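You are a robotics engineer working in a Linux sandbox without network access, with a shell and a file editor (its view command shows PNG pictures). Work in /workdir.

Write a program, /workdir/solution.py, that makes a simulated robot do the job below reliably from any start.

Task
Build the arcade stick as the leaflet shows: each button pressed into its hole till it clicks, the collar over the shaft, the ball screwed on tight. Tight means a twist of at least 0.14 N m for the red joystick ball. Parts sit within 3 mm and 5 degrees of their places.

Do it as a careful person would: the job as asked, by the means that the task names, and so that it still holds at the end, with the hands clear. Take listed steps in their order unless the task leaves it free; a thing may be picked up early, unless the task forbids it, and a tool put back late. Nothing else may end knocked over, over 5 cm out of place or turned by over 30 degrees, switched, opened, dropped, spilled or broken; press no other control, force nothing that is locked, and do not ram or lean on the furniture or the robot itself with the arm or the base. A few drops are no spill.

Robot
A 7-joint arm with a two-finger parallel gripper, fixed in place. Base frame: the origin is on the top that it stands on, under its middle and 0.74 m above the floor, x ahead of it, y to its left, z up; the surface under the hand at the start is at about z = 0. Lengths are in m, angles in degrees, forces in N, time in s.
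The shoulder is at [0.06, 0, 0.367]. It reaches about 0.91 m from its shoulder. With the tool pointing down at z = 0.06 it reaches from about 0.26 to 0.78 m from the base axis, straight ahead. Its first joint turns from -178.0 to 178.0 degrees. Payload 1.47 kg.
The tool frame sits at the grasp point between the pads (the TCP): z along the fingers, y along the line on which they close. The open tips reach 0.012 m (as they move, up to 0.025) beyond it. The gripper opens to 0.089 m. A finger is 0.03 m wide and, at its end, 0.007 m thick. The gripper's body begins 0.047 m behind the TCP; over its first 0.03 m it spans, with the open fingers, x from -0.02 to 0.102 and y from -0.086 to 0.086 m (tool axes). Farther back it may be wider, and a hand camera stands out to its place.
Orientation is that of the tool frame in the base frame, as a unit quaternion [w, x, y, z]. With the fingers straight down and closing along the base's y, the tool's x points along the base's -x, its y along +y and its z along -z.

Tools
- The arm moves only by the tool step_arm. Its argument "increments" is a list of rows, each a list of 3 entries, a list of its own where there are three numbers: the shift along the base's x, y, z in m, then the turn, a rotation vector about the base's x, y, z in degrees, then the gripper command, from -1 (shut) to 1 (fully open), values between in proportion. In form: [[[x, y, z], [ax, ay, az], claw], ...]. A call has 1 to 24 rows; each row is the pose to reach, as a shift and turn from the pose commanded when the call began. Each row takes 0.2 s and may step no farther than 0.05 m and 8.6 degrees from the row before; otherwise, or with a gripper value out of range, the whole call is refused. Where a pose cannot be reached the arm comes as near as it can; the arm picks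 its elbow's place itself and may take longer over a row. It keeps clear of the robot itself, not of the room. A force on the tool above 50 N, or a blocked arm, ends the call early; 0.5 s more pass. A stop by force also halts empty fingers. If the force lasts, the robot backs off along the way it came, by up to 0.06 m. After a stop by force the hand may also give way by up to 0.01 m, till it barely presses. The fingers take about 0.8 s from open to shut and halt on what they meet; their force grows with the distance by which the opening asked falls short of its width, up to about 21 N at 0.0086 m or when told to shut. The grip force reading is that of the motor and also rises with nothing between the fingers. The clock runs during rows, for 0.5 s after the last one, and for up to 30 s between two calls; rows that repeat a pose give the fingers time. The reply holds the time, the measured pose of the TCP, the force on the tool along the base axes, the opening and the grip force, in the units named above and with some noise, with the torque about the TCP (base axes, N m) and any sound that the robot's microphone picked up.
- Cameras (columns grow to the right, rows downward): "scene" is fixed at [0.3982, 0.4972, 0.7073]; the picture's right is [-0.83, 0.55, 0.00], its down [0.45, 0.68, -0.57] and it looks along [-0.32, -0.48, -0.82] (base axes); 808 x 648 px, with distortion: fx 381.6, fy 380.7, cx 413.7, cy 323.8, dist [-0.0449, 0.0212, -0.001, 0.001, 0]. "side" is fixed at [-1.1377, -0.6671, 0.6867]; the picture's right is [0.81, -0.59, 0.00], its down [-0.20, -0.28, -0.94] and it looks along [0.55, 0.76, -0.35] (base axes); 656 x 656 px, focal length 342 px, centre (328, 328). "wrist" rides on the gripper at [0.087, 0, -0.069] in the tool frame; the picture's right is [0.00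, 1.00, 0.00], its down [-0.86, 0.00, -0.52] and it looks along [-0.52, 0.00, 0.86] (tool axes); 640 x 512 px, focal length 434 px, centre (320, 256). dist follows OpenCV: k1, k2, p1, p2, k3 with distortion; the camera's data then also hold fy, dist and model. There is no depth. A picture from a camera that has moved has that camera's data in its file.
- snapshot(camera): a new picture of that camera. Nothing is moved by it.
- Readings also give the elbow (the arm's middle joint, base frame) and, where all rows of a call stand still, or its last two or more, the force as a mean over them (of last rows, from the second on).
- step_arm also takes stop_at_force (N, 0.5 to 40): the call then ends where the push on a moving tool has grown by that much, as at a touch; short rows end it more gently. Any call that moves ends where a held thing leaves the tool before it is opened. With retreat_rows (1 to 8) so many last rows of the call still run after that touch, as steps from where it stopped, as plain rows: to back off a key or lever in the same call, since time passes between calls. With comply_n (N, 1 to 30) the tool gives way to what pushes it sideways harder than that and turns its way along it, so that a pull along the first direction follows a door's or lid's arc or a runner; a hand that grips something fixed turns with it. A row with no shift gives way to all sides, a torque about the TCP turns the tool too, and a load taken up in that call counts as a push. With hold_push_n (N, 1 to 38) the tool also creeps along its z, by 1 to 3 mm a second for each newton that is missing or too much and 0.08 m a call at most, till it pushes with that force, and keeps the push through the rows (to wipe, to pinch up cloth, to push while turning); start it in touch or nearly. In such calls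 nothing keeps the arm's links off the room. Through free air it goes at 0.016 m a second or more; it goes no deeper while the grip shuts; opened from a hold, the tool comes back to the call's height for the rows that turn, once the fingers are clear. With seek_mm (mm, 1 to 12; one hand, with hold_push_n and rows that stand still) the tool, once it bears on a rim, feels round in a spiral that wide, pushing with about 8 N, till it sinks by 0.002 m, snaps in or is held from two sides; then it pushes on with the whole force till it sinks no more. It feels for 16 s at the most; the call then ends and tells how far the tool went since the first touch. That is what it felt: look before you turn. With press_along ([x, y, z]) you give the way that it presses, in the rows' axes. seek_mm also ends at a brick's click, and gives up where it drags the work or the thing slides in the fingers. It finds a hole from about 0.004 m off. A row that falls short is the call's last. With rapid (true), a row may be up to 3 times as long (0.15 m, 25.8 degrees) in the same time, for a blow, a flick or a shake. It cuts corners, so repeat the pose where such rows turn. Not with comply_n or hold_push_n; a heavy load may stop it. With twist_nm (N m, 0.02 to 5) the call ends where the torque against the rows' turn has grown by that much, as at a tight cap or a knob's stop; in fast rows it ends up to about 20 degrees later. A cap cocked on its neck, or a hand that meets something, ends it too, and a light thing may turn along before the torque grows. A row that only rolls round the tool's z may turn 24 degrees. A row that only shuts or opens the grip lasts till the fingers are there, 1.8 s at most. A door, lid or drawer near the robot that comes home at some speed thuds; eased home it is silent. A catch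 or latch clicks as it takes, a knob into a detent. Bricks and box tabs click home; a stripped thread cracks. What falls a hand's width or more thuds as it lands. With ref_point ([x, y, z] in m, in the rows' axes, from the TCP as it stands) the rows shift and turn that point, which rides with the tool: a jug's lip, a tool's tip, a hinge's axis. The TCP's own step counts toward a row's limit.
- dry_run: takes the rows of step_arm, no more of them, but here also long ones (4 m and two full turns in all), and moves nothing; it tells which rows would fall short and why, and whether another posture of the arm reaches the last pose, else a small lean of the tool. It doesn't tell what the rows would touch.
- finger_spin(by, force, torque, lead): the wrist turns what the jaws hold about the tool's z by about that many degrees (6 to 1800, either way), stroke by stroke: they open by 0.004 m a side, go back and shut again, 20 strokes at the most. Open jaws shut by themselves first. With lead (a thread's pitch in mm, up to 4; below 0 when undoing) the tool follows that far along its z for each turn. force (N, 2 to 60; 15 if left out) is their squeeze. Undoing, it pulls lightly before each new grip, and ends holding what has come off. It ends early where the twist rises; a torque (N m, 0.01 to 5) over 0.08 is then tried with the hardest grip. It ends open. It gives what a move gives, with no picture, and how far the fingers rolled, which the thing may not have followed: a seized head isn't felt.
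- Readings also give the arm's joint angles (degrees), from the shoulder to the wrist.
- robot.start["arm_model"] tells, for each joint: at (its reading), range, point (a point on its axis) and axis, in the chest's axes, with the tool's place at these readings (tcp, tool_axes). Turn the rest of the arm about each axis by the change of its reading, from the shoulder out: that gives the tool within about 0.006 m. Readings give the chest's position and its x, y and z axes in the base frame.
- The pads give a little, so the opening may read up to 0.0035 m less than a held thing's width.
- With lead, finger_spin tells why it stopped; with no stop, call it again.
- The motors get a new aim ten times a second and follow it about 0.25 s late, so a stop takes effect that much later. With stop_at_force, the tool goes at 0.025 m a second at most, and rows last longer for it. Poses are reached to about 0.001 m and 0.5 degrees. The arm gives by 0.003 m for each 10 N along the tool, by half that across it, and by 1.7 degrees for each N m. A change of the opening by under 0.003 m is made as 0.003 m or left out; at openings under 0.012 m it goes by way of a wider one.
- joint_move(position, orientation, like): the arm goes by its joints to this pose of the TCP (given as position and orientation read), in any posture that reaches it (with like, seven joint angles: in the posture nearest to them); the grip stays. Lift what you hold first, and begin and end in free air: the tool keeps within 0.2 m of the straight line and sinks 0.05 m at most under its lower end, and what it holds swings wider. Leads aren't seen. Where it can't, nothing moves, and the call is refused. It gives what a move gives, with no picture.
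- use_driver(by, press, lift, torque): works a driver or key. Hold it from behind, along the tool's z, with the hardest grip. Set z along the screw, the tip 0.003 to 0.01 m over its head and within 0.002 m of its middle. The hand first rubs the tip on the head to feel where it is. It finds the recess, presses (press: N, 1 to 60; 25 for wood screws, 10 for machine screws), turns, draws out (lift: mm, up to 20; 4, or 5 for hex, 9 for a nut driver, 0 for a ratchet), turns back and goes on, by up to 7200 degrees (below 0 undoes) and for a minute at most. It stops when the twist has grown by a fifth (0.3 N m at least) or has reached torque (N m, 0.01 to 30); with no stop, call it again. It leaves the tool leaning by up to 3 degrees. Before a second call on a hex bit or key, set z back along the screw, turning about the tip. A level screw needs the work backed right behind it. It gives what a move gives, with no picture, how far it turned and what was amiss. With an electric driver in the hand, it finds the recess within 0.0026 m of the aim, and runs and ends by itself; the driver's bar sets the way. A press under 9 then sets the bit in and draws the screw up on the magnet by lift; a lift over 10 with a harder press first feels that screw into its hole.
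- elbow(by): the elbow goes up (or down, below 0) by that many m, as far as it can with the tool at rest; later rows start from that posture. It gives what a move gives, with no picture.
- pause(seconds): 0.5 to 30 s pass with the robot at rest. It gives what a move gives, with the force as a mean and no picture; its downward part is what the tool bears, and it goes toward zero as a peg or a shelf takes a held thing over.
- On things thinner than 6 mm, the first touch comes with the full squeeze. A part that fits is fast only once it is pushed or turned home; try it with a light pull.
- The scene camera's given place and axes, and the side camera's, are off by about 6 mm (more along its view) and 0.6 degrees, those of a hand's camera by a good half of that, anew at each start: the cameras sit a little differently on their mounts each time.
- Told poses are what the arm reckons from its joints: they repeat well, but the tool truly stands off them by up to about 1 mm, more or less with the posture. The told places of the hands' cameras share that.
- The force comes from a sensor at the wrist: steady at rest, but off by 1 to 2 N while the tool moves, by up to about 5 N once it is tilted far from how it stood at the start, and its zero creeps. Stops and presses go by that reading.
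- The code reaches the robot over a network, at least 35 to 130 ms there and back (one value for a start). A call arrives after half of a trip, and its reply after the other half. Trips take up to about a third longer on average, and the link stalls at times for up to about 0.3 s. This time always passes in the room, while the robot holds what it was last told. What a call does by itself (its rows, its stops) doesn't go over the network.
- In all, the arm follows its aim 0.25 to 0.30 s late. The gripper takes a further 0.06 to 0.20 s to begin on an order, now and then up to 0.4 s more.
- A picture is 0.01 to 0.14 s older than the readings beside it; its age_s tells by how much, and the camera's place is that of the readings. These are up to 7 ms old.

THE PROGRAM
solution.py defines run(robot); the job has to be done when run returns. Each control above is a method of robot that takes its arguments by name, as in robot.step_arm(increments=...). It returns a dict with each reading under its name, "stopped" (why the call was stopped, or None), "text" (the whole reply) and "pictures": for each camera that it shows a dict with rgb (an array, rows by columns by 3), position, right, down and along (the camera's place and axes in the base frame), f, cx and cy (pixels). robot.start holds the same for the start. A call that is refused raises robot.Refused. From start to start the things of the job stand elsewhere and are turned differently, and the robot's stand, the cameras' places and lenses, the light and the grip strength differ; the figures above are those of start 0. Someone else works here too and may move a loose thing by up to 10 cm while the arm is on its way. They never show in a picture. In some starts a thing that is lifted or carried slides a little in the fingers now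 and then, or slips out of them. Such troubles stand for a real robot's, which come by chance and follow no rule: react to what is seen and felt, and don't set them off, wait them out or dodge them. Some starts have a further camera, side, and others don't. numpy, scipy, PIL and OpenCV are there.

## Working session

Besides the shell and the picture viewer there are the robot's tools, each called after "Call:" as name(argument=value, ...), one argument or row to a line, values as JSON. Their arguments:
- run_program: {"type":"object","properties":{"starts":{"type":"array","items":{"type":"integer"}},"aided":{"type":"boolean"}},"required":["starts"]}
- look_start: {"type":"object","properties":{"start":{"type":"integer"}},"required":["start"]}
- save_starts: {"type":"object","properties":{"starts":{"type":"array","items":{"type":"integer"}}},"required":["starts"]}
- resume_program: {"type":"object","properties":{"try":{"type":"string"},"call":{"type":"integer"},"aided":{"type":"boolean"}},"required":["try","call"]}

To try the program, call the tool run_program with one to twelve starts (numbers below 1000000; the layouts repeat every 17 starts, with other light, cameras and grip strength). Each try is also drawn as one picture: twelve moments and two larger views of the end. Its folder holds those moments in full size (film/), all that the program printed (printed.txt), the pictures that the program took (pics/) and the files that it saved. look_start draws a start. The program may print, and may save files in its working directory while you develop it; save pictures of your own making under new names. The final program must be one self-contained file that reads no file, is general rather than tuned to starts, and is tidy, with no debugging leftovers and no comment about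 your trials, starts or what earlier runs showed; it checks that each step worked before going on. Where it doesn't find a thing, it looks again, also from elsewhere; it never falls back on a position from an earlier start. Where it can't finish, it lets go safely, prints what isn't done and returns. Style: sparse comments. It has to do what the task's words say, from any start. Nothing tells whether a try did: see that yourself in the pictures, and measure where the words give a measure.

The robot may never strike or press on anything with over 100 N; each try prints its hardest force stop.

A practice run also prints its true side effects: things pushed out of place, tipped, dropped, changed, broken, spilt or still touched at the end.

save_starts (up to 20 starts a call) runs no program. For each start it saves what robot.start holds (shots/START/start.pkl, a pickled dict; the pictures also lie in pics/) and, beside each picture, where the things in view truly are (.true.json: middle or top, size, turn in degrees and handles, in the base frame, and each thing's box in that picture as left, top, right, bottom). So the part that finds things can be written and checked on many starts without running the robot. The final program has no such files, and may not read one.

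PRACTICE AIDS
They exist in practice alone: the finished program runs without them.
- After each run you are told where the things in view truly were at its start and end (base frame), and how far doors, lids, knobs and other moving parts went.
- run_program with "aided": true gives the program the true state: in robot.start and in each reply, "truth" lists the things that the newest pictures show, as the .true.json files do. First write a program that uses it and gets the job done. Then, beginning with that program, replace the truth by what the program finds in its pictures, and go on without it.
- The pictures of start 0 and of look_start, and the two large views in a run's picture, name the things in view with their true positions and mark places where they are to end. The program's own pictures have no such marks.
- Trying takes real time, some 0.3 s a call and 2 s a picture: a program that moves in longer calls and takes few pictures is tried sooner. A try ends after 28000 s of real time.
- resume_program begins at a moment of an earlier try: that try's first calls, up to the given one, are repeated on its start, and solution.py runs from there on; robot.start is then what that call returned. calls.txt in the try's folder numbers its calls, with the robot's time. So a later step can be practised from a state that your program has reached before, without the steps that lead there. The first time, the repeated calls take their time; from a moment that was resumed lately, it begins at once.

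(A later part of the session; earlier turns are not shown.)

```bash
cd /workdir && cat src/i_job.py
```

```text
# Height on the part at which it is held, how far beyond the TCP, and the width there.
GRIPS = {kind: (0.0235, 0.016, 2 * shape.radius) for kind, shape in SHAPES.items()}
GRIPS.update(collar=(0.0125, 0.0205, 0.018), ball=(0.016, 0.017, 0.035))
BALL_SEAT = 0.075
TWIST = 0.2
TRIES = 8
PITCHES = (0.0, -0.14, 0.14, -0.28, 0.28, -0.42, 0.42)

# A fallen part is stood up on a free patch of the panel, by pitching the hand between taking and releasing it.
PATCH = (-0.005, 0.045)
SWEEP = np.linspace(-0.6, 1.05, 12)
DEEP = np.array([0.0, 0.0, 0.017])
TURNS = 6


def left_to_turn(kind, angle):
    """How badly a part is put down at this slant; a collar that can't stand yet is best laid on its side."""
    return 1.2 + abs(angle - 2.2) / 2 if kind == "collar" and angle > 1.2 else angle


class Builder(Bench):
    """The steps of the build."""

    def __init__(self, robot):
        super().__init__(robot)
        self.grasped, self.begun = None, False

    def neighbours(self, part):
        """The parts that may be in the hand's way."""
        return [other for other in self.parts + (self.odd + self.buttons() if self.fallen else [])
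                if np.linalg.norm(middle(other) - middle(part)) > 0.02]

    def buttons(self):
        return [Part(HOLES[i][0], self.on_case(HOLES[i][1], SEAT), UP, 1.0) for i in self.seated]

    def descend(self, stance, pace, force):
        """Lowers the fingers to a stance, feeling their way below the buttons' tops; tells whether they got there."""
        free = max(stance[2] + 0.03, SEAT + BUTTON + TIP + 0.004)
        self.move([[at_height(stance, min(free, self.arm.position[2]))]])
        return self.arm.follow([[stance]], pace, stop_at_force=force)

    def grasp(self, part, stance):
        """Shuts the fingers on a part, as seen from a stance, and lifts it."""
        arm = self.arm
        foot = (part.foot - stance[:3]) @ arm.axes
        arm.grip(0.0)
        self.forget(part)
        self.held = self.grasped = Part(part.kind, foot * [1, 0, 1], part.axis @ arm.axes, 1.0)
        self.begun, self.laid = True, None

    def landings(self):
        """Stances that hold a part over the free patch, with room to take it again at any pitch."""
        point = self.on_case(PATCH, PANEL + 0.02)
        return [(cost + abs(np.cos(stance[3])), posture, stance) for pitch in SWEEP
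                for cost, posture, stance in self.options(point, DEEP, 0.045, (pitch, 0), self.buttons())]

    def take_fallen(self, part):
        """Takes a part that doesn't stand across its widest place, so that it can be turned furthest."""
        arm, shape = self.arm, SHAPES[part.kind]
        if part.kind == "collar":
            height = GRIPS["collar"][0] if part.axis[2] > 0.8 else 0.0012
        else:
            height = GRIPS[part.kind][0] if part.axis[2] > -0.35 or part.kind == "ball" else 0.009
        point, opening = part.foot + height * part.axis, 2 * shape.radius + 0.02
        floor = PANEL if over_case(self.case, point) else 0.0
        point[2] = max(point[2], floor + TIP - DEEP[2] + 0.002)
        landings, others, options = self.landings(), self.neighbours(part), []
        for pitch in SWEEP if floor else PITCHES:
            for cost, posture, stance in self.options(point, DEEP, opening, (pitch, 0), others):
                axis = part.axis @ tool_axes(stance)
                then = min((later + 6 * left_to_turn(part.kind, slant(axis, end[4]))
                            for later, way, end in landings if way is posture), default=20)
                options.append((3 * cost + then + 9 * abs(pitch) * (not floor), posture, stance))
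        arm.opening = opening
        if not self.descend(self.approach(options, 0.14), 0.002, 4):
            arm.shift(0.001 * UP)
        self.grasp(part, arm.stance)
        if not self.holding() or not arm.shift(0.02 * UP, 0.005):
            raise Setback(f"the fallen {part.kind} part didn't come up")

    def set_down(self):
        """Puts the held part on the free patch, as near to upright as the wrist allows."""
        arm, held = self.arm, self.held
        stance = self.approach([(cost + 6 * left_to_turn(held.kind, slant(held.axis, stance[4])), posture, stance)
                                for cost, posture, stance in self.landings()], 0.14)
        if arm.follow([[at_height(stance, stance[2] + 0.008)]], 0.01, stop_at_force=5):
            arm.shift(-0.023 * UP, 0.001, stop_at_force=3)
        if not self.holding():
            raise Setback(f"the {held.kind} part has slipped out")
        self.laid = Part(held.kind, self.foot(), arm.axes @ held.axis, 1.0)
        self.parts.append(self.laid)
        self.fallen[held.kind] = self.laid.foot
        self.let_go()
        arm.shift(0.04 * UP)

    def standing(self, kind):
        """A loose part of a kind that stands upright, or has been stood up again."""
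        for _ in range(TURNS):
            part = self.find(kind)
            if part.axis[2] > np.cos(0.3 if kind == "ball" else 0.1):
                return posed(kind, middle(part), UP)
            self.take_fallen(part)
            self.set_down()
        raise Setback(f"the {kind} part won't stand")

    def pick(self, kind, goal):
        """Takes a part in a way that also suits setting it down with its foot at goal."""
        arm = self.arm
        height, depth, width = GRIPS[kind]
        opening = width + 0.016
        part = self.standing(kind)
        others, options = self.neighbours(part), []
        for pitch in PITCHES:
            if any(option[0] < 6 * abs(pitch) for option in options):
                break
            point, offset = part.foot + height * UP, [0, 0, depth + 0.009 * abs(pitch)]
            onward = self.options(goal + height * UP, offset, width, (pitch, 0))
            for cost, posture, stance in self.options(point, offset, opening, (pitch, 0), others):
                then = [later + 0.04 * abs(end[3] - stance[3]) for later, way, end in onward if way is posture]
                options.append((cost + min(then, default=20) + 6 * abs(pitch), posture, stance))
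        arm.opening = opening
        stance = self.approach(options, 0.12)
        tilt, offset = stance[4:], [0, 0, depth + 0.009 * abs(stance[4])]

        def aim(view):
            seen = best_fit(view, around(part, 0.004), (0.004, 0.004, 0.002, 0), 0.003)
            if seen.share < 0.5:
                self.forget(part)
                raise Setback(f"the {kind} part isn't where it was")
            level = min((0.0, TRAY, PANEL), key=lambda z: abs(z - seen.foot[2]))
            if abs(level - seen.foot[2]) < 0.0025:
                seen = fit_part([view], seen._replace(foot=np.r_[seen.foot[:2], level]), (0.004, 0.004, 0, 0), 0.002)
            return seen, stance_for(seen.foot + height * UP, offset, stance[3], tilt)

        part, stance = aim(self.look())
        if not self.descend(stance, 0.01, 6):
            raise Setback("the fingers met something")
        view = self.look()
        if not self.behind_case(view, part.foot):
            part, stance = aim(view)
        if np.linalg.norm(stance[:3] - arm.position) > 0.001:
            self.move([[stance]])
        else:
            stance = arm.stance
        self.grasp(part, stance)
        if abs(arm.width - width + 0.0005) > 0.003:
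            self.let_go()
            raise Setback(f"the {kind} part isn't properly in the fingers")
        if not arm.shift(0.015 * UP, 0.005):
            raise Setback(f"the {kind} part didn't come up")

    def holding(self):
        return self.held is not None and self.arm.width > 0.6 * GRIPS[self.held.kind][2]

    def see_held(self, view):
        """Measures how the part sits in the fingers, and hides it from the view."""
        arm, shape = self.arm, SHAPES[self.held.kind]
        if not self.holding():
            raise Setback(f"the {self.held.kind} part has slipped out")
        was = self.grasped._replace(foot=arm.position + arm.axes @ self.grasped.foot, axis=arm.axes @ self.grasped.axis)
        guesses = [was._replace(foot=was.foot - slide * UP) for slide in (0, 0.003, 0.006, 0.009)]
        part = best_fit(view, guesses, (0.0002, 0.001, 0.003, 0.003), 0.002, True)
        askew = False
        if part.share < 0.8:
            tilts = [turn(angle * arm.axes[:, 1]) @ was.axis for angle in ((0, -0.2, 0.2) if shape.rings else (0,))]
            guesses = [guess._replace(foot=middle(guess) - shape.middle * axis, axis=axis)
                       for guess in guesses for axis in tilts]
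            loose = best_fit(view, guesses, (0.004, 0.001, 0.004, 0.2 * bool(shape.rings)), 0.004, True)
            askew = loose.share > part.share + 0.15
            part = loose if askew else part
        if part.share < 0.45:
            raise Setback(f"the {part.kind} part isn't in the fingers as it was")
        self.held = part._replace(foot=(part.foot - arm.position) @ arm.axes, axis=part.axis @ arm.axes)
        if askew:
            self.grasped = self.held
        view.hide(part.foot + 1.05 * surface(shape) @ turn(lean(part.axis)).T)

    def upright(self):
        """The tilt of the tool that stands the held part upright."""
        tilt = lean(FLIP @ self.held.axis)
        return tilt[1], -tilt[0]

    def hover(self, place, level, spare=0.0):
        """Brings the held part's foot just above a place on the case, by what the camera sees of both."""
        arm = self.arm
        options = self.options(self.on_case(place, level), self.held.foot, arm.width, self.upright())
        options = [option for option in options if np.degrees(option[2][3] - spare) >= option[1].swings[0] - 1]
        swing = self.approach(options, SHAFT_TOP + 0.012 + self.held.foot[2])[3]
        for _ in range(5):
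            view, expected = self.look(), self.on_case(place, level)
            self.see_held(view)
            if not self.find_case(view):
                self.regain_case()
                raise Setback("the case was out of sight")
            if np.linalg.norm(self.on_case(place, level) - expected) > 0.01:
                raise Setback("the case has moved")
            goal = stance_for(self.on_case(place, level + 0.004), self.held.foot, swing, self.upright())
            close = np.linalg.norm(goal[:3] - arm.position) < 0.0015
            if not close or np.linalg.norm((goal[:3] - arm.position)[:2]) > 0.0003:
                self.move([[at_height(goal, max(goal[2], arm.position[2]))], [goal]][bool(close):])
            if close:
                return
        raise Setback("the part can't be lined up")

    def foot(self):
        return self.arm.position + self.arm.axes @ self.held.foot

    def lower_onto(self, level, depth, enough):
        """Lowers the held part into a hole or over the shaft, feeling round for it if it bears on the rim."""
        arm = self.arm
        for _ in range(2):
            freely = arm.shift((level - depth - self.foot()[2]) * UP, 0.003, stop_at_force=12)
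            if not freely or self.foot()[2] < level - enough:
                break
        if self.foot()[2] > level - enough / 2 and self.holding():
            arm.read(self.robot.step_arm(increments=[arm.row(np.zeros(3))] * 2, hold_push_n=6, seek_mm=3,
                                         press_along=[0, 0, -1]))
        if self.foot()[2] > level - enough:
            raise Setback(f"the {self.held.kind} part doesn't go in")

    def let_go(self):
        self.arm.grip(max(self.arm.width, GRIPS[self.held.kind][2]) + 0.009)
        self.held = None

    def seen_at(self, view, kind, place, levels):
        """The part that stands at a place on the case with its foot near one of the levels, if there is one."""
        self.find_case(view)
        guesses = [Part(kind, self.on_case(place, z), UP, 0.0) for z in levels]
        part = best_fit(view, guesses, (0.0005, 0.0005, 0.003, 0), 0.003, place == SHAFT)
        if part.share > 0.45 and np.linalg.norm(part.foot - self.on_case(place, part.foot[2])) < 0.0025:
            return part

    def press(self, place, top):
        """Presses a button that lies in its hole with the shut fingertips, till it clicks."""
        arm = self.arm
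        point, tilt = self.on_case(place, top + 0.006), (-0.14 * (radius_of(self.on_case(place, 0)) < 0.17), 0)
        if np.linalg.norm(point - arm.position) > 0.04:
            self.approach(self.options(point, [0, 0, TIP], 0.0, tilt), 0.12)
        self.move([[stance_for(point, [0, 0, TIP], arm.swing, tilt)]])
        arm.grip(0.0)
        arm.heard = ""
        arm.shift((SEAT + BUTTON - 0.007 - point[2]) * UP, 0.0015, stop_at_force=32)
        proud = (arm.position + TIP * arm.axes[:, 2])[2] - SEAT - BUTTON
        arm.shift(0.018 * UP, 0.006)
        if "snap" not in arm.heard and "click" not in arm.heard and proud > 0.0008:
            raise Setback("the button didn't click")

    def fit_button(self, index, again):
        colour, place, _ = HOLES[index]
        levels = SEAT + np.array([0.002, 0.009, 0.016])
        button = again and self.seen_at(self.view_of(self.on_case(place, PANEL), 0.14), colour, place, levels)
        if not button:
            if self.held is None:
                self.pick(colour, self.on_case(place, PANEL))
            self.hover(place, PANEL)
            self.lower_onto(PANEL, 0.005, 0.0018)
            self.let_go()
            button = self.seen_at(self.look(), colour, place, levels)
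        if not button:
            raise Setback("the button isn't in its hole")
        self.press(place, button.foot[2] + BUTTON)
        self.seated.append(index)

    def on_shaft(self, kind, levels):
        """The height of a part's foot on the shaft, or infinity where it isn't there."""
        part = self.seen_at(self.view_of(self.on_case(SHAFT, levels[0]), levels[0] + 0.09), kind, SHAFT, levels)
        return part.foot[2] if part else np.inf

    def fit_collar(self, again):
        if not again or self.on_shaft("collar", [PANEL]) > PANEL + 0.0025:
            if self.held is None:
                self.pick("collar", self.on_case(SHAFT, SHAFT_TOP))
            self.hover(SHAFT, SHAFT_TOP)
            self.lower_onto(SHAFT_TOP, SHAFT_TOP - PANEL - 0.002, 0.02)
            self.let_go()
            if self.on_shaft("collar", [PANEL]) > PANEL + 0.0025:
                raise Setback("the collar isn't down on the panel")
        self.fitted.append("collar")

    def start_thread(self):
        """Sets the held ball on the shaft and turns it till a light pull shows that the thread has taken."""
        arm = self.arm
        self.hover(SHAFT, SHAFT_TOP + 0.001, np.pi / 2)
        arm.shift(-0.009 * UP, 0.001, stop_at_force=3)
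        foot, tilt = self.foot(), arm.stance[4:]
        self.move([[stance_for(foot, self.held.foot, arm.swing - angle, tilt)
                    for angle in np.linspace(0, np.pi / 2, 13)]], hold_push_n=3)
        if not arm.shift(0.005 * UP, 0.0005, stop_at_force=3 + max(arm.force[2], 0)) and self.holding():
            return self.let_go()
        if self.holding() and "ball" in self.fallen:
            # Its hole must lie askew underneath: turning the ball over brings that into sight.
            self.held = self.held._replace(foot=2 * middle(self.held) - self.held.foot, axis=-self.held.axis)
            self.set_down()
        self.fallen["ball"] = self.arm.position
        raise Setback("the thread didn't take")

    def tighten(self, foot):
        arm = self.arm
        height, depth, width = GRIPS["ball"]
        arm.opening = width + 0.016
        stance = self.approach(self.options(self.on_case(SHAFT, foot + height), [0, 0, depth], arm.opening), 0.15)
        self.move([[stance]])
        for _ in range(8):
            arm.read(self.robot.finger_spin(by=1080, force=20, torque=TWIST, lead=1.15))
            if arm.stopped:
                break
        tight = "torque asked for" in (arm.stopped or "")
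        if self.on_shaft("ball", [BALL_SEAT]) > BALL_SEAT + 0.002 or not tight:
            raise Setback("the ball isn't tight")

    def fit_ball(self, again):
        levels = [SHAFT_TOP, BALL_SEAT + 0.002]
        foot = self.on_shaft("ball", levels) if again else np.inf
        if foot > SHAFT_TOP + 0.003:
            self.fitted = ["collar"]
            if self.held is None:
                self.pick("ball", self.on_case(SHAFT, SHAFT_TOP))
            self.start_thread()
            self.fitted.append("ball")
            foot = self.on_shaft("ball", levels)
        if foot > SHAFT_TOP + 0.003:
            raise Setback("the ball isn't on the shaft")
        self.tighten(foot)

    def recover(self, kind, afresh):
        """Gets clear after a setback and takes a new look; to begin afresh, a held part is put down."""
        arm = self.arm
        arm.shift(0.02 * UP)
        if not self.holding():
            if self.begun:
                self.held, self.fallen[kind] = None, arm.position
            self.inspect(at_height(arm.position, 0.022))
        self.regain_case()
        if self.held is None:
            self.scan(self.look())
        elif afresh:
            self.set_down()

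    def steps(self):
        """The leaflet's steps: what each is called, its kind of part, and how it is done."""
        for colour in dict.fromkeys(hole[0] for hole in HOLES):
            holes = [i for i, hole in enumerate(HOLES) if hole[0] == colour]
            for i in sorted(holes, key=lambda i: radius_of(self.on_case(HOLES[i][1], 0))):
                yield f"{colour} button", colour, partial(self.fit_button, i)
        yield "collar", "collar", self.fit_collar
        yield "ball", "ball", self.fit_ball

    def carry_out(self, name, kind, step):
        self.begun, self.failed = False, []
        for attempt in range(TRIES):
            try:
                if attempt and kind:
                    self.recover(kind, attempt % 3 == 0)
                step(self.begun and self.held is None)
                return True
            except (Setback, self.robot.Refused) as setback:
                print(f"{name}: {setback}")
                self.failed.append(self.chosen)
        return False

    def withdraw(self):
        """Puts down whatever is still held and parks the hand high over the case."""
        arm = self.arm
        with suppress(Setback, self.robot.Refused):
            if self.holding():
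                self.set_down()
        with suppress(self.robot.Refused):
            if self.holding():
                arm.follow([[at_height(arm.stance, 0.03)]], 0.005, stop_at_force=4)
                self.let_go()
            arm.follow(self.route(in_reach(np.r_[self.case[:2], 0.22, arm.swing, 0, 0], arm.posture)))


def run(robot):
    builder = Builder(robot)
    if not builder.carry_out("survey", None, lambda again: builder.survey()):
        print("not done: the whole job")
        return
    steps = list(builder.steps())
    while steps and builder.carry_out(*steps[0]):
        steps.pop(0)
    builder.withdraw()
    print("not done: " + ", ".join(name for name, _, _ in steps) if steps else "done")
```

```bash
cd /workdir && ls && ls tries 2>/dev/null | tail -50; cat check.sh tr.sh; cat exp/drop4.py; cat src/z_trace.py
```

```text
base.py
build.sh
cal.pkl
cal_ball.py
cal_case.py
cal_held.py
cal_held2.py
cal_part.py
cal_part2.py
cal_part3.py
check.sh
dev.py
drop.pkl
dump_log.py
exp
geo.py
hole.pkl
kin.py
lib.py
loose.pkl
loose_res.pkl
mk.sh
mk_drop.py
mk_loose.py
mont.py
pics
runs
shots
show.py
sol_012.py
solution.py
src
src_bak_012
src_bak_020
start0
t_a.py
t_aim.py
t_any.py
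t_any2.py
t_b.py
t_balls.py
t_c.py
t_c3.py
t_c4.py
t_case.py
t_case2.py
t_case3.py
t_case4.py
t_clear.py
t_ex.py
t_g.py
t_held.py
t_held3.py
t_hole.py
t_hole2.py
t_inner.py
t_jm.py
t_land.py
t_lay.py
t_leaf.py
t_leaf2.py
t_leaf3.py
t_loose.py
t_mount.py
t_moved.py
t_part.py
t_plan.py
t_plate.py
t_scan.py
t_scan2.py
t_seen.py
t_settle.py
t_surv.py
t_thread.py
t_tr.py
t_w.py
tr.sh
v
#!/bin/bash
for r in runs/$1*; do f=$r/trace.txt
echo "${r#runs/} heard: $(grep -o "heard: [a-z, ]*" $f | sort | uniq -c | tr -s ' ' | tr '\n' ';') | spins $(grep -c ' finge ' $f) last: $(grep ' finge ' $f | tail -1 | sed 's/.*J \[[^]]*\]//' | cut -c1-170) | maxF $(grep -o 'F \[[^]]*\]' $f | tr -d 'F[]' | awk '{m=sqrt($1*$1+$2*$2+$3*$3); if(m>M)M=m} END{printf "%.0f",M}')"
done
#!/bin/bash
# tr.sh run from-pattern [n] [occurrence]
f=runs/$1/trace.txt; l=$(grep -n -- "$2" $f | sed -n "${4:-1}p" | cut -d: -f1)
tail -n +$l $f | head -${3:-40} | sed 's/np.float64//g; s/array//g' | cut -c1-${W:-220}


_hover = Builder.hover
_dropped = set()
def hover(self, place, level, spare=0.0):
    arm = self.arm
    rng = np.random.default_rng(int(abs(self.leaflet[0]) * 1e5) + int(abs(place[0] * 1e3 + place[1] * 1e4)) + len(self.fitted))
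    key = (place, self.held.kind)
    if key not in _dropped and (rng.random() < 0.25 or self.held.kind in ('ball', 'collar')):
        _dropped.add(key)
        goal = self.on_case(place, PANEL)
        end = in_reach(np.r_[goal[:2], 0.094 + self.held.foot[2], arm.stance[3:]], arm.posture)
        arm.follow([[in_reach(at_height(arm.stance, end[2]), arm.posture)]], 0.028)
        path = resample([arm.stance, end], 0.028)[:22]
        k = int(rng.integers(0, max(1, len(path) - 3)))
        rows = arm.rows(path[:k + 4], arm.position, arm.axes)
        for r in rows[k:]:
            r[2] = 0.2
        arm.read(self.robot.step_arm(increments=rows))
        arm.grip(0.0)
        raise Setback('PRACTICE DROP')
    _dropped.add(key)
    return _hover(self, place, level, spare)
Builder.hover = hover




# ---- development trace ----
import pickle as _pickle, time as _time, traceback as _tb
_out = open('trace.txt', 'w', buffering=1)
_meta = []
np.set_printoptions(precision=1, suppress=True, linewidth=250)
def _log(*a): print(*a, file=_out)
_KNOWN = ('time','position','orientation','ft_force','wrist_torque','grip_width','finger_force','joint angles','elbow','chest position','chest axes','mean force','joints allow','stops so far','stopped')
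class _Robot:
    def __init__(s, r): s._r = r; s.start = r.start; s.Refused = r.Refused; s.n = 0; s.truth = None
    def __getattr__(s, name):
        f = getattr(s._r, name)
        def call(**kw):
            s.n += 1
            try: r = f(**kw)
            except s._r.Refused as e:
                _log(s.n, name, 'REFUSED', e); raise
            opts = {k: v for k, v in kw.items() if k not in ('increments', 'position', 'orientation', 'like')}
            if name == 'snapshot':
                pic = r['pictures'][kw['camera']]; b = _state.get('b')
                _meta.append(dict(n=s.n, cam=kw['camera'], pic={k: v for k, v in pic.items() if k != 'rgb'}, truth=r.get('truth'), sum=int(pic['rgb'].sum()),
                    state=None if b is None else dict(fix=b.fix, case=b.case, leaflet=b.leaflet, held=None if b.held is None else tuple(b.held), seated=list(b.seated), fitted=list(b.fitted), position=b.arm.position, axes=b.arm.axes, width=b.arm.width)))
                s.truth = r.get('truth'); _log(s.n, 'snap', kw['camera'], '#%d' % (len(_meta) - 1))
            elif name == 'dry_run':
                if 'every' not in r['text']: _log(s.n, 'dry', r['text'][:200])
            else:
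                extra = [l for l in r['text'].split('\n') if not l.startswith(_KNOWN)]
                _log(s.n, name[:5], len(kw.get('increments', [])), opts or '', 't=%.1f' % r['time'], np.array(r['position']) * 1000, 'F', np.array(r['ft_force']), 'Tz', r['wrist_torque'][2], 'w=%.1f' % (r['grip_width'] * 1000), 'J', [int(j) for j in r['joint angles']], (r['stopped'] or '')[:90], extra or '')
            return r
        return call
_state = {}
def _wrap(name, show):
    f = globals()[name]
    def g(*a, **k):
        r = f(*a, **k); s = show(r, a)
        if s is not None: _log('     ', name, s)
        return r
    globals()[name] = g
_wrap('fit_case', lambda r, a: (len(a[0]), r[0][:2] * 1000, round(np.degrees(r[0][2]), 2), None if r[1] is None else r[1] * 1000, round(r[2], 2)))
_wrap('search_case', lambda r, a: (r[0][:2] * 1000, round(np.degrees(r[0][2])), round(r[1], 2)))
_wrap('search_leaflet', lambda r, a: (r[0][:2] * 1000, round(np.degrees(r[0][2])), round(r[1], 2)))
_wrap('fit_part', lambda r, a: f'{r.kind} {r.foot * 1000} {np.degrees(lean(r.axis))[:2]} {r.share:.2f} {a[2]}' if r.share > 0.35 and len(a[0]) == 1 else None)
def _method(cls, name):
    f = getattr(cls, name)
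    def g(self, *a, **k):
        _state['b'] = self
        _log('>>', name, *[x for x in a if isinstance(x, (str, int, float, tuple)) and not isinstance(x, Part)])
        try: r = f(self, *a, **k)
        except Setback as e:
            _log('!!', name, e); raise
        if name == 'approach': _log('      stance', r[:3] * 1000, np.degrees(r[3:]), 'r=%.3f' % radius_of(r), 'best cost %.2f' % min(o[0] for o in a[0]), 'room %.3f' % self.room(self.hand(r, self.arm.opening)).min())
        if name == 'examine':
            T = [(t['name'][:12], t['centre'], t['tilt']) for m in _meta[-3:] for t in m['truth'] or [] if np.linalg.norm(np.array(t['centre'])[:2] - middle(a[0])[:2]) < 0.04 and t['size'][0] < 0.05]
            _log('      examined', a[0].kind, middle(a[0]) * 1000, 'guess tilt %.0f share %.2f' % (np.degrees(np.arccos(a[0].axis[2])), a[0].share), '->', None if r is None else (r.kind, middle(r) * 1000, 'tilt %.0f' % np.degrees(np.arccos(r.axis[2])), round(r.share, 2)), T[-2:])
        if name == 'set_down': _log('      laid tilt %.0f' % np.degrees(np.arccos(self.laid.axis[2])))
        if name == 'see_held': _log('      held', self.held.foot * 1000, np.degrees(self.upright()))
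        return r
    setattr(Builder, name, g)
for _n in ('survey', 'approach', 'pick', 'hover', 'see_held', 'lower_onto', 'press', 'recover', 'find', 'scan', 'stand_up', 'tighten', 'start_thread', 'set_down', 'seen_at', 'take_fallen', 'examine', 'landings_', 'regain_case', 'inspect', 'withdraw'):
    if hasattr(Builder, _n): _method(Builder, _n)
_run = run
def run(robot):
    t = _time.time(); c = _time.process_time()
    try: _run(_Robot(robot))
    except Exception:
        _log(_tb.format_exc()); print(_tb.format_exc()[-700:])
    _pickle.dump(_meta, open('meta.pkl', 'wb'))
    print('real %.0f s, cpu %.0f s' % (_time.time() - t, _time.process_time() - c))
```

```bash
cd /workdir && cat src/b_view.py src/c_case.py src/d_part.py src/e_leaflet.py src/f_scan.py
```

```text
class View:
    """A picture with its camera; fix holds the mount's error (shift, turn) in camera axes."""

    def __init__(self, picture, fix=None):
        self.rgb = np.asarray(picture["rgb"], np.float32)
        self.grey, self.tones = self.rgb.mean(2), {}
        self.told = np.array(picture["position"], float)
        axes = np.array([picture["right"], picture["down"], picture["along"]], float).T
        self.told_axes = Rotation.from_matrix(axes).as_matrix()
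        self.focal = np.array([picture["f"], picture.get("fy", picture["f"])], float)
        self.centre = np.array([picture["cx"], picture["cy"]], float) - 0.5
        self.dist = np.array(picture.get("dist", np.zeros(5)), float)
        self.free = np.ones(self.rgb.shape[:2], np.uint8)
        self.correct(np.zeros(6) if fix is None else fix)

    def correct(self, fix):
        self.eye = self.told + self.told_axes @ fix[:3]
        self.axes = self.told_axes @ turn(fix[3:])

    def project(self, points):
        local = (np.asarray(points, float) - self.eye) @ self.axes
        n = local[..., :2] / np.maximum(local[..., 2:], 1e-3)
        if self.dist.any():
            k1, k2, p1, p2, k3 = self.dist[:5]
            x, y = np.clip(n[..., 0], -3, 3), np.clip(n[..., 1], -3, 3)
            r2 = x * x + y * y
            gain = 1 + r2 * (k1 + r2 * (k2 + r2 * k3))
            n = np.stack([x * gain + 2 * p1 * x * y + p2 * (r2 + 2 * x * x),
                          y * gain + p1 * (r2 + 2 * y * y) + 2 * p2 * x * y], -1)
        return n * self.focal + self.centre

    def on_level(self, pixels, z):
        matrix = np.array([[self.focal[0], 0, self.centre[0]], [0, self.focal[1], self.centre[1]], [0, 0, 1]])
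        n = cv2.undistortPoints(np.asarray(pixels, float).reshape(-1, 1, 2), matrix, self.dist).reshape(-1, 2)
        rays = np.c_[n, np.ones(len(n))] @ self.axes.T
        return self.eye + rays * ((z - self.eye[2]) / np.minimum(rays[:, 2:], -1e-3))

    def sample(self, image, pixels):
        pixels = np.clip(pixels, -9999, 9999).astype(np.float32)
        return cv2.remap(image, pixels[..., 0], pixels[..., 1], cv2.INTER_LINEAR)

    def sees(self, pixels):
        height, width = self.free.shape
        u, v = np.round(np.clip(pixels[..., 0], -1, width)), np.round(np.clip(pixels[..., 1], -1, height))
        inside = (u >= 2) & (u < width - 2) & (v >= 2) & (v < height - 2)
        return inside & (self.free[(v * inside).astype(int), (u * inside).astype(int)] > 0)

    def hide(self, points):
        hull = cv2.convexHull(np.clip(self.project(points), -3000, 3000).astype(np.int32))
        cv2.fillConvexPoly(self.free, hull, 0)

    def tone(self, colour):
        """One channel in which a thing of this colour is bright."""
        mix = {"yellow": (0.5, 0.6, -1.1), "red": (1, -0.6, -0.5), "green": (-0.7, 1, -0.3), "blue": (-0.7, -0.25, 1)}
        if colour not in self.tones:
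            self.tones[colour] = self.rgb @ np.float32(mix[colour]) if colour in mix else self.grey - self.rgb.std(2)
        return self.tones[colour]

    def scale(self, point):
        """Pixels per metre at a point."""
        return self.focal[0] / max((point - self.eye) @ self.axes[:, 2], 0.02)


def edge_normals(view, edges):
    """Outward normals in the picture of edges given as point, outward direction and tangent."""
    pixels = view.project(edges[:, 0])
    along = unit(view.project(edges[:, 0] + 1e-4 * edges[:, 2]) - pixels)
    normals = np.c_[along[:, 1], -along[:, 0]]
    outward = view.project(edges[:, 0] + 1e-4 * edges[:, 1]) - pixels
    return normals * np.sign(np.sum(normals * outward, 1) + 1e-12)[:, None]


def find_edges(view, image, pixels, normals, span):
    """Looks along each normal for the nearest strong step; a one-channel image must fall outwards."""
    along = np.c_[-normals[:, 1], normals[:, 0]]
    steps = np.arange(-span - 1.5, span + 1.6, 0.5)
    line = pixels[:, None] + steps[:, None] * normals[:, None]
    profile = sum(view.sample(image, line + k * along[:, None]) for k in (-2, -1, 0, 1, 2)) / 5
    drop = profile[:, :-4] - profile[:, 4:]
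    drop = np.linalg.norm(drop, axis=2) / np.sqrt(3) if drop.ndim == 3 else np.maximum(drop, 0)
    steps = steps[2:-2]
    peak = (drop[:, 1:-1] >= drop[:, :-2]) & (drop[:, 1:-1] > drop[:, 2:])
    best = np.argmax(peak * drop[:, 1:-1] * np.exp(-0.5 * (steps[1:-1] / span) ** 2), 1) + 1
    rows = np.arange(len(pixels))
    a, b, c = drop[rows, best - 1], drop[rows, best], drop[rows, best + 1]
    offset = steps[best] + 0.25 * np.clip((c - a) / np.maximum(2 * b - a - c, 1e-6), -1, 1)
    seen = view.sees(pixels) & view.sees(line[:, 0]) & view.sees(line[:, -1])
    return pixels + offset[:, None] * normals, b * peak[rows, best - 1], seen


def circle(radius, z, count, centre=(0.0, 0.0)):
    """Points, outward directions and tangents of a level circle."""
    a = (np.arange(count) + 0.5) * 2 * np.pi / count
    outward = np.c_[np.cos(a), np.sin(a), np.zeros(count)]
    return np.stack([outward * radius + [centre[0], centre[1], z], outward, np.cross(UP, outward)], 1)


def segment(a, b, pitch=0.003):
    a, b = np.asarray(a, float), np.asarray(b, float)
    count = max(2, int(np.linalg.norm(b - a) / pitch))
    points = a + np.linspace(0.06, 0.94, count)[:, None] * (b - a)
    tangents = np.tile(unit(b - a), (count, 1))
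    return np.stack([points, np.cross(tangents, UP), tangents], 1)


def robust(residuals, width):
    return np.sign(residuals) * width * np.sqrt(np.log1p((residuals / width) ** 2))


def likeness(rgb, colour):
    """From 0 to 1, how surely each pixel has this colour."""
    r, g, b = (rgb[..., i] + 8 for i in range(3))
    if colour == "yellow":
        ratio = np.minimum(np.minimum(r, g) / b / 1.3, 2.1 * np.minimum(g / r, r / g))
    elif colour == "red":
        ratio = r / np.maximum(g, b) / 1.45
    elif colour == "green":
        ratio = np.minimum(g / r / 1.1, 1.08 * g / b)
    else:
        ratio = np.minimum(b / r / 1.15, 1.06 * b / g)
    return np.clip((ratio - 1.05) / 0.25, 0, 1)


def level_map(view, z, centre, half, cell):
    """The picture laid flat on the level z: its colours, which cells are seen, and their places."""
    steps = np.arange(-half, half, cell)
    x, y = np.meshgrid(centre[0] + steps, centre[1] + steps)
    places = np.stack([x, y, np.full_like(x, z)], -1)
    pixels = view.project(places)
    return view.sample(cv2.GaussianBlur(view.rgb, (0, 0), 1.0), pixels), view.sees(pixels), places


def case_kernels(yaw, cell):
    steps = np.arange(-0.2, 0.2001, cell)
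    u, v = np.meshgrid(steps, steps)
    x, y = u * np.cos(yaw) + v * np.sin(yaw), v * np.cos(yaw) - u * np.sin(yaw)
    dx, dy = abs(x - SHAFT[0]), abs(y - SHAFT[1])
    hexagon = np.maximum(dx, 0.5 * dx + 0.866 * dy) < 0.866 * HEXAGON
    top = (abs(x) < CASE_HALF[0]) & (abs(y) < CASE_HALF[1])
    around = ~top & (abs(x) < CASE_HALF[0] + 0.03) & (abs(y) < CASE_HALF[1] + 0.03)
    yellow, black, hexagon, around = (np.float32(m / m.sum()) for m in (
        top & (x < YELLOW_END) & ~hexagon, top & (x > YELLOW_END), hexagon, around))
    return yellow - 0.5 * hexagon - 0.7 * black - 0.5 * around, 0.15 * (yellow + around - hexagon) - 0.15 * black


def search_case(view):
    """The best match for the yellow and black top: its pose and a score of up to about 1.3."""
    pose, half, yaws = np.array([0.3, 0.0, 0.0]), 0.85, np.radians(np.arange(0, 360, 6))
    for cell in (0.008, 0.002):
        rgb, seen, places = level_map(view, PANEL, pose, half, cell)
        if seen.sum() < 50:
            return pose, 0.0
        light = np.log(rgb[..., :2].mean(2) + 5)
        light = np.float32(np.clip(light - np.percentile(light[seen], 60), -1.5, 0.5) * seen)
        yellow = np.float32(likeness(rgb, "yellow") * seen)
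        score = -np.inf
        for yaw in yaws:
            first, second = case_kernels(yaw, cell)
            match = cv2.matchTemplate(yellow, first, cv2.TM_CCORR) + cv2.matchTemplate(light, second, cv2.TM_CCORR)
            i, j = np.unravel_index(match.argmax(), match.shape)
            if match[i, j] > score:
                score, best = match[i, j], np.r_[places[i + len(first) // 2, j + len(first) // 2, :2], yaw]
        pose, half, yaws = best, 0.225, best[2] + np.radians(np.arange(-6, 6.1, 1))
    return pose, float(score)


def case_edges(eye, filled):
    """The edges of the case's top that show clearly from the eye (case frame)."""
    edges = []
    for i, (colour, place, radius) in enumerate(HOLES):
        if i in filled:
            radius, height, _, least = SHAPES[colour].rings[0]
            ring = circle(radius, PANEL - FLANGE + height, 36, place)
            edges.append(ring[ring[:, 1] @ unit(eye - [*place, PANEL]) > least])
        else:
            edges.append(circle(radius, PANEL, 36, place))
    corners = circle(HEXAGON, PANEL, 6, SHAFT)[:, 0]
    edges += [segment(corners[i - 1], corners[i]) for i in range(6)]
    a, b = CASE_HALF
    edges.append(segment((YELLOW_END, -b, PANEL), (YELLOW_END, b, PANEL), 0.004))
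    for i, side in product((0, 1), (-1, 1)):
        z, pitch = (PANEL, 0.004) if side * eye[i] < CASE_HALF[i] else (UNDERSIDE, 0.01)
        ends = [(side * a, k * b, z) if i == 0 else (k * a, side * b, z) for k in (-1, 1)]
        edges.append(segment(*ends, pitch))
    return np.concatenate(edges)


def fit_case(views, pose, filled=(), fix=None):
    """Fits the case to its edges, and with a fix given the camera's mount too.

    Returns the pose, the fix and the share of edges met in the worst view (0 where they leave the pose loose)."""
    start = np.r_[pose, 0.0, [] if fix is None else fix]
    spread = np.r_[0.01, 0.01, 0.05, 0.0003, [] if fix is None else [0.004] * 3 + [0.007] * 3]
    models = [case_edges(to_local(pose, view.eye), filled) for view in views]
    x = start.copy()

    def misses(x):
        out = []
        for view, (points, targets, normals) in zip(views, found):
            if fix is not None:
                view.correct(x[4:])
            out.append(np.sum((view.project(to_base(x, points) + x[3] * UP) - targets) * normals, 1))
        return out

    for span in (16, 10, 6, 3, 2, 2):
        found, counts = [], []
        for view, model in zip(views, models):
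            edges = model @ turn(UP * x[2]).T
            edges[:, 0] += x[[0, 1, 3]]
            normals = edge_normals(view, edges)
            targets, strength, seen = find_edges(view, view.rgb, view.project(edges[:, 0]), normals, span)
            good = seen & (strength > 4)
            found.append((model[good, 0], targets[good], normals[good]))
            counts.append(seen.sum())
        if min(len(points) for points, _, _ in found) < 40:
            return np.array(pose), fix, 0.0
        result = least_squares(lambda x: np.r_[robust(np.concatenate(misses(x)), span / 4), (x - start) / spread],
                               x, x_scale=spread, max_nfev=8)
        x = result.x
    limits = [max(0.9, 0.00035 * view.focal[0] / (view.eye[2] - PANEL)) for view in views]
    share = min(np.sum(abs(miss) < limit) / count for miss, limit, count in zip(misses(x), limits, counts))
    loose = np.sqrt(np.diag(np.linalg.inv(result.jac.T @ result.jac))[:2].max()) > 0.001
    return x[:3], None if fix is None else x[4:], 0.0 if loose else float(share)


def surface(shape):
    profile = np.array(shape.profile)
    between = [a + k * (b - a) for a, b in zip(profile, profile[1:]) if b[1] - a[1] > 0.004
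               for k in np.linspace(0.1, 0.9, 9)]
    profile = np.array([*profile, *between])
    return (profile[:, None, :1] * circle(1.0, 0.0, 90)[:, 0] + profile[:, None, 1:] * UP).reshape(-1, 3)


def outline(view, shape, foot, axes):
    """Points (part frame) round a part's outline, and their outward normals in the picture."""
    skin = surface(shape)
    pixels = view.project(foot + skin @ axes.T)
    spokes = pixels - (pixels.min(0) + pixels.max(0)) / 2
    sector = np.floor(np.arctan2(spokes[:, 1], spokes[:, 0]) * 30 / np.pi)
    order = np.lexsort((np.linalg.norm(spokes, axis=1), sector))
    rim = order[np.r_[np.diff(sector[order]) > 0, True]]
    along = unit(np.roll(pixels[rim], -1, 0) - np.roll(pixels[rim], 1, 0))
    return skin[rim], np.c_[along[:, 1], -along[:, 0]]


def part_edges(view, shape, foot, axes, whole):
    """Points (part frame), normals and sides of a part's edges; unless whole, its foot may be hidden."""
    eye = unit((view.eye - foot - shape.middle * axes[:, 2]) @ axes)
    points, normals = outline(view, shape, foot, axes)
    bare = whole | (points[:, 2] >= shape.sunk)
    groups = [(points[bare], normals[bare], 1)]
    for radius, height, side, least in shape.rings:
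        if eye[2] * (1 if height else -1) > 0.3 and (side < 0 or not whole):
            local = circle(radius, height, 48)
            local = local[local[:, 1] @ eye > least]
            edges = local @ axes.T
            edges[:, 0] += foot
            groups.append((local[:, 0], side * edge_normals(view, edges), side))
    points, normals, sides = zip(*groups)
    return np.concatenate(points), np.concatenate(normals), np.repeat(sides, [len(p) for p in points])


def match_part(view, shape, foot, axes, whole, span):
    """A part's edge points, their normals, the steps found near them, their strength, and which are seen and inner."""
    points, normals, sides = part_edges(view, shape, foot, axes, whole)
    pixels, inner = view.project(foot + points @ axes.T), sides < 0
    image = view.rgb if span < 4 and (whole or view.scale(foot) > 2800) else view.tone(shape.colour)
    targets, strength, seen = find_edges(view, image, pixels, normals, span)
    if inner.any():
        targets[inner], strength[inner], _ = find_edges(view, view.grey, pixels[inner], normals[inner], max(span, 3))
    return points, normals, targets, strength, seen, inner


def fit_part(views, part, spread, reach, whole=False):
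    """Fits a part to its edges; spread tells how far it may be off ahead, sideways, in height and in tilt."""
    shape, centre, start = SHAPES[part.kind], middle(part), turn(lean(part.axis))
    scale, spread = views[0].scale(centre), np.array(spread)[[0, 1, 2, 3, 3, 3]] + 1e-5
    sideways = unit(views[0].axes[:, 0] * [1, 1, 0])
    frame = np.array([np.cross(UP, sideways), sideways, UP])
    x = np.zeros(6)

    def placed(x):
        axes = turn(x[3:]) @ start
        return centre + x[:3] @ frame - shape.middle * axes[:, 2], axes

    def misses(x):
        foot, axes = placed(x)
        return np.concatenate([np.sum((view.project(foot + points @ axes.T) - targets) * normals, 1)
                               for view, (points, normals, targets, *_) in zip(views, matches)])

    for span in np.geomspace(max(reach * scale, 3), 2, 4):
        matches = [match_part(view, shape, *placed(x), whole, span) for view in views]
        strength, seen, inner = (np.concatenate(column) for column in list(zip(*matches))[3:])
        good = seen & (strength > 5)
        if good.sum() < 12:
            return part._replace(share=0.0)
        weight = good * np.sqrt(np.minimum(strength / np.median(strength[good]), 1)) * np.where(inner, 0.5, 1)
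        x = least_squares(lambda x: np.r_[weight * robust(misses(x), span / 3), 0.7 * x / spread],
                          x, x_scale=spread, max_nfev=6).x
    met = good & (abs(misses(x)) < np.where(inner, max(0.0012 * scale, 1.2), 1.2))
    groups = [inner | ~inner] if whole else [inner, ~inner]
    share = min(met[group].sum() / max(seen[group].sum(), 0.6 * group.sum()) for group in groups if group.any())
    foot, axes = placed(x)
    return Part(part.kind, foot, axes[:, 2], float(share))


def best_fit(view, guesses, spread, reach, whole=False):
    """The best of the fits from several guesses, the likeliest of which comes first."""
    best = None
    for guess in guesses:
        part = fit_part([view], guess, spread, reach, whole)
        if best is None or part.share > best.share + 0.03:
            best = part
        if best.share > 0.88:
            break
    return best


def around(part, distance):
    return [part, *(part._replace(foot=part.foot + shift) for shift in circle(distance, 0, 6)[:, 0])]


# The leaflet's frame lies under the middle of its foot, y pointing behind it.
LEAFLET_HALF, LEAFLET_SLANT, LEAFLET_SLOPE = 0.21, 0.30, np.radians(60)

# Its larger pictures: left, right, bottom, top (cm, along the board), brightness, yellowness.
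LEAFLET_PRINT = [
    (9, 15.8, 1.2, 8, 0.1, 0), (4.5, 9, 1.2, 8, 0.5, 1), (-12, -4.5, 2, 7, 0.1, 0), (-15.5, -11, 3, 8, 0.5, 1),
    (-16.5, -11, 19, 23, 0.1, 0), (-19.5, -16, 20.5, 24.5, 0.5, 1), (-10, -2, 18.5, 22, 0.5, 0),
    (3, 10, 18.5, 24, 0.5, 0), (-19, -11, 9.5, 16, 0.5, 0), (14, 19, 19, 23, 0.5, 0),
    (-8, -1, 9.5, 15, 0.7, 0.7), (3, 8, 9.5, 14, 0.7, 0.7),
]


def on_leaflet(u, w):
    return np.stack([u, w * np.cos(LEAFLET_SLOPE), 0.005 + w * np.sin(LEAFLET_SLOPE)], -1)


def search_leaflet(views, case):
    """Matches the leaflet's print in the space behind the case: its pose and a score of up to 1."""
    pose, ranges = np.r_[to_base(case, [0, 0.17, 0])[:2], case[2]], np.array([0.2, 0.12, 0.55])
    for pitch, counts in ((2.0, (21, 17, 13)), (1.0, (9, 9, 9)), (1.0, (7, 7, 7))):
        u, w = (a.ravel() for a in np.meshgrid(np.arange(-23 + pitch / 2, 23, pitch), np.arange(pitch / 2, 32, pitch)))
        wanted = np.where(((abs(u) < 21) & (w < 30))[:, None], [1.0, 0.0], [0.4, 0.0])
        for left, right, bottom, top, *looks in LEAFLET_PRINT:
            wanted[(u > left) & (u < right) & (w > bottom) & (w < top)] = looks
        grid = np.stack(np.meshgrid(*(np.linspace(-r, r, n) for r, n in zip(ranges, counts))), -1).reshape(-1, 3)
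        poses = np.c_[to_base(pose, grid * [1, 1, 0])[:, :2], pose[2] + grid[:, 2]]
        board = on_leaflet(u / 100, w / 100)
        points = np.array([to_base(p, board) for p in poses])
        total, weight = np.zeros(len(poses)), np.full(len(poses), 0.15 * len(u))
        for view in views:
            pixels = view.project(points)
            facing = unit(np.cross(points[:, 5] - points[:, 0], points[:, -1] - points[:, 0]))
            seen = view.sees(pixels) & (np.sum(facing * unit(view.eye - points[:, len(u) // 2]), 1) > 0.15)[:, None]
            image = cv2.GaussianBlur(np.dstack([view.grey, likeness(view.rgb, "yellow")]), (0, 0), 2 * pitch)
            mask, count = seen[..., None], np.maximum(seen.sum(1), 1)
            a, b = ((x - (x * mask).sum(1, keepdims=True) / count[:, None, None]) * mask
                    for x in (view.sample(image, pixels), wanted[None]))
            match = (a * b).sum(1) / np.sqrt((a * a).sum(1) * (b * b).sum(1) + 1e-3)
            total, weight = total + count * (match @ [0.6, 0.4]), weight + count
        best = np.argmax(total / weight)
        pose, ranges = poses[best], 2.4 * ranges / (np.array(counts) - 1)
    return pose, float(total[best] / weight[best])


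def blobs(view, centre, half):
    """Spots of a part's size that stand out all round in one of the parts' colours: colour, pixel, contrast."""
    cell = 0.002
    rgb, seen, places = level_map(view, 0.022, centre, half, cell)
    spokes = circle(1 / cell, 0, 16)[:, 0, :2]

    def at(image, radius):
        return np.array([np.roll(image, np.round(-radius * spoke).astype(int), (1, 0)) for spoke in spokes])

    known = at(seen, 0.01) & at(seen, 0.02)
    found = []
    for colour, least in (("white", 0.07), ("yellow", 0.3), ("red", 0.3), ("blue", 0.3), ("green", 0.3)):
        image = np.log(rgb.min(2) + 20) if colour == "white" else likeness(rgb, colour) * (rgb.max(2) > 30)
        image = cv2.GaussianBlur(np.float32(image), (0, 0), 0.8)
        image = cv2.morphologyEx(image, cv2.MORPH_CLOSE, cv2.getStructuringElement(cv2.MORPH_ELLIPSE, (7, 7)))
        outside = np.where(seen, image, np.inf)
        drops = (np.maximum(at(image, 0.005), at(image, 0.01))
                 - np.minimum.reduce([at(outside, r) for r in (0.017, 0.023, 0.03)]))
        weakest = np.partition(np.where(known, drops, 1), 2, axis=0)[:3].mean(0)
        contrast = cv2.GaussianBlur(np.float32(np.maximum(weakest, 0) * (known.sum(0) > 9)), (0, 0), 1.5)
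        peaks = (contrast > least) & (contrast == cv2.dilate(contrast, np.ones((17, 17))))
        found += [(colour, view.project(places[i, j]), contrast[i, j]) for i, j in np.argwhere(peaks)]
    return found


def over_case(case, point, margin=0.0):
    return bool(np.all(abs(to_local(case, point)[:2]) < np.add(CASE_HALF, margin)))


def identify(view, colour, pixel, level):
    """The best fitting part of a colour near a pixel that stands upright at about this level."""
    tone, fits = view.tone(colour), []
    for kind, shape in SHAPES.items():
        if shape.colour != colour:
            continue
        foot = np.r_[view.on_level(pixel, level + shape.middle + 0.002)[0, :2], level]
        if shape.rings:
            radius, height = shape.rings[0][:2]
            feet = foot + np.mgrid[-8:9, -8:9, :1].reshape(3, -1).T * 0.002
            inner, outer = (view.sample(tone, view.project(feet[:, None] + circle(radius + d, height, 32)[:, 0]))
                            for d in (-0.002, 0.002))
            foot = feet[np.clip(inner - outer, -25, 25).mean(1).argmax()]
        fits.append(fit_part([view], Part(kind, foot, UP, 0.0), (0.006, 0.006, 0.003, 0), 0.005))
    # A red button's outline can pass for the ball's, but not the other way round.
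    return max(fits, key=lambda part: part.share + (part.kind == "red" and part.share > 0.6))


def directions(count):
    """Unit vectors spread evenly over the sphere, from straight up to straight down."""
    z, a = np.linspace(1, -1, count), np.arange(count) * np.pi * (3 - np.sqrt(5))
    return np.c_[np.sqrt(1 - z * z) * np.cos(a), np.sqrt(1 - z * z) * np.sin(a), z]


def any_pose(views, kind, near):
    """The best fit to several views of a part that may lie any way up."""
    shape = SHAPES[kind]
    centres, brighter, apart = near + np.mgrid[-10:11, -10:11, -2:3].reshape(3, -1).T * 0.0025, 0, 0
    for view in views:
        spokes = shape.radius * circle(1, 0, 16)[:, 0] @ view.axes.T
        inner, outer = (view.project(centres[:, None] + k * spokes) for k in (0.6, 1.3))
        tone, seen = view.tone(shape.colour), view.sees(inner)
        brighter = brighter + (np.tanh((view.sample(tone, inner) - view.sample(tone, outer)) / 40) * seen).mean(1)
        step = np.linalg.norm(view.sample(view.rgb, inner) - view.sample(view.rgb, outer), axis=2)
        apart = apart + np.percentile(np.minimum(step, 40) * seen, 25, axis=1)
    spread = (0.004, 0.004, 0.004, 0.4 * bool(shape.rings))
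    fits = [posed(kind, centres[contrast.argmax()], axis) for contrast in (brighter, apart)
            for axis in directions(24 if shape.rings else 1)]
    for distance in (0.005, 0.003, 0.002):
        fits = [fit_part(views, part, spread, distance, True) for part in fits]
        fits = sorted(fits, key=lambda part: -part.share)[:4]
        best = fits[0]
        if shape.rings:
            fits += [posed(kind, middle(best) - 0.003 * best.axis, best.axis * [-1, -1, z]) for z in (-1, 1)]
            fits += [posed(kind, middle(best), axis) for axis in (UP, -UP)]
    return best


def ball_axis(views, centre):
    """The ball's axis by its hole, a dark round spot, if a view shows that."""
    ways = directions(3000)
    rings = circle(1, 0, 12)[:, 0] @ turn([lean(way) for way in ways]).transpose(0, 2, 1)
    contrast = np.zeros(len(ways))
    for view in views:
        red = cv2.GaussianBlur(view.rgb[..., 0], (0, 0), 0.7)
        inner, outer = (view.project(centre + height * ways[:, None] + radius * rings)
                        for height, radius in ((0.0158, 0.0017), (0.0166, 0.0052)))
        dark, bright = view.sample(red, inner).mean(1), view.sample(red, outer).min(1)
        shown = view.sees(outer).all(1) & (ways @ unit(view.eye - centre) > 0.45)
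        contrast = np.maximum(contrast, shown * (bright - dark) / (bright + 20))
    return -ways[contrast.argmax()] if contrast.max() > 0.12 else None
```

```bash
cd /workdir && ls runs | tr '\n' ' '; echo; grep -c "leant on" runs/*/trace.txt | grep -v ":0"; echo; grep -h -o "the [a-z]* leant on[^']*" runs/*/trace.txt | cut -c1-160 | sort | uniq -c | head -20; grep -h -o "hardest[^']*" runs/*/trace.txt | cut -c1-120 | sort | uniq -c | head
```

```text
002_start9 003_start9 004_start2 005_start9 006_start2 007_start9 008_start2 008_start9 010_start0 010_start11 010_start2 010_start5 010_start8 010_start9 011_start1 011_start10 011_start11 011_start3 011_start4 011_start5 011_start6 011_start7 011_start8 011_start9 012_start0 012_start12 012_start13 012_start14 012_start15 012_start16 012_start2 012_start3 012_start4 012_start5 012_start8 013_start1 013_start10 013_start13 013_start16 013_start6 013_start7 014_start11 014_start12 014_start15 014_start2 014_start4 014_start9 015_start10 015_start12 015_start3 015_start7 016_start10 016_start12 016_start16 016_start2 016_start3 016_start5 017_start16 017_start17 017_start18 017_start21 017_start23 017_start24 017_start25 017_start26 017_start28 017_start30 017_start31 017_start32 018_start100 018_start101 018_start102 018_start103 018_start104 018_start105 018_start106 018_start107 018_start108 018_start109 018_start110 018_start111 019_start101 020_start112 020_start113 020_start114 020_start115 020_start116 020_start117 020_start118 020_start119 020_start120 020_start121 020_start122 020_start123 021_start24 021_start25 021_start26 021_start30 021_start32 021_start33 021_start35 021_start36 
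runs/016_start12/trace.txt:4
runs/016_start16/trace.txt:1
runs/016_start5/trace.txt:1
runs/017_start17/trace.txt:5
runs/017_start25/trace.txt:2
runs/017_start26/trace.txt:4
runs/021_start33/trace.txt:5

      2 the forearm leant on something, up to 10 N
      1 the forearm leant on something, up to 14 N
      1 the forearm leant on something, up to 15 N
      2 the forearm leant on something, up to 16 N
      1 the forearm leant on something, up to 20 N
      1 the forearm leant on something, up to 23 N
      3 the forearm leant on something, up to 5 N
      1 the forearm leant on something, up to 52 N
      1 the forearm leant on something, up to 53 N
      1 the forearm leant on something, up to 57 N
      3 the forearm leant on something, up to 58 N
      2 the forearm leant on something, up to 6 N
      1 the forearm leant on something, up to 72 N
      2 the forearm leant on something, up to 9 N
    113 hardest at 52 N
     43 hardest press of base, trunk or arm so far: 44 N
    198 hardest press of base, trunk or arm so far: 56 N
     54 hardest press of base, trunk or arm so far: 57 N
    201 hardest press of base, trunk or arm so far: 58 N
     44 hardest press of base, trunk or arm so far: 70 N
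```

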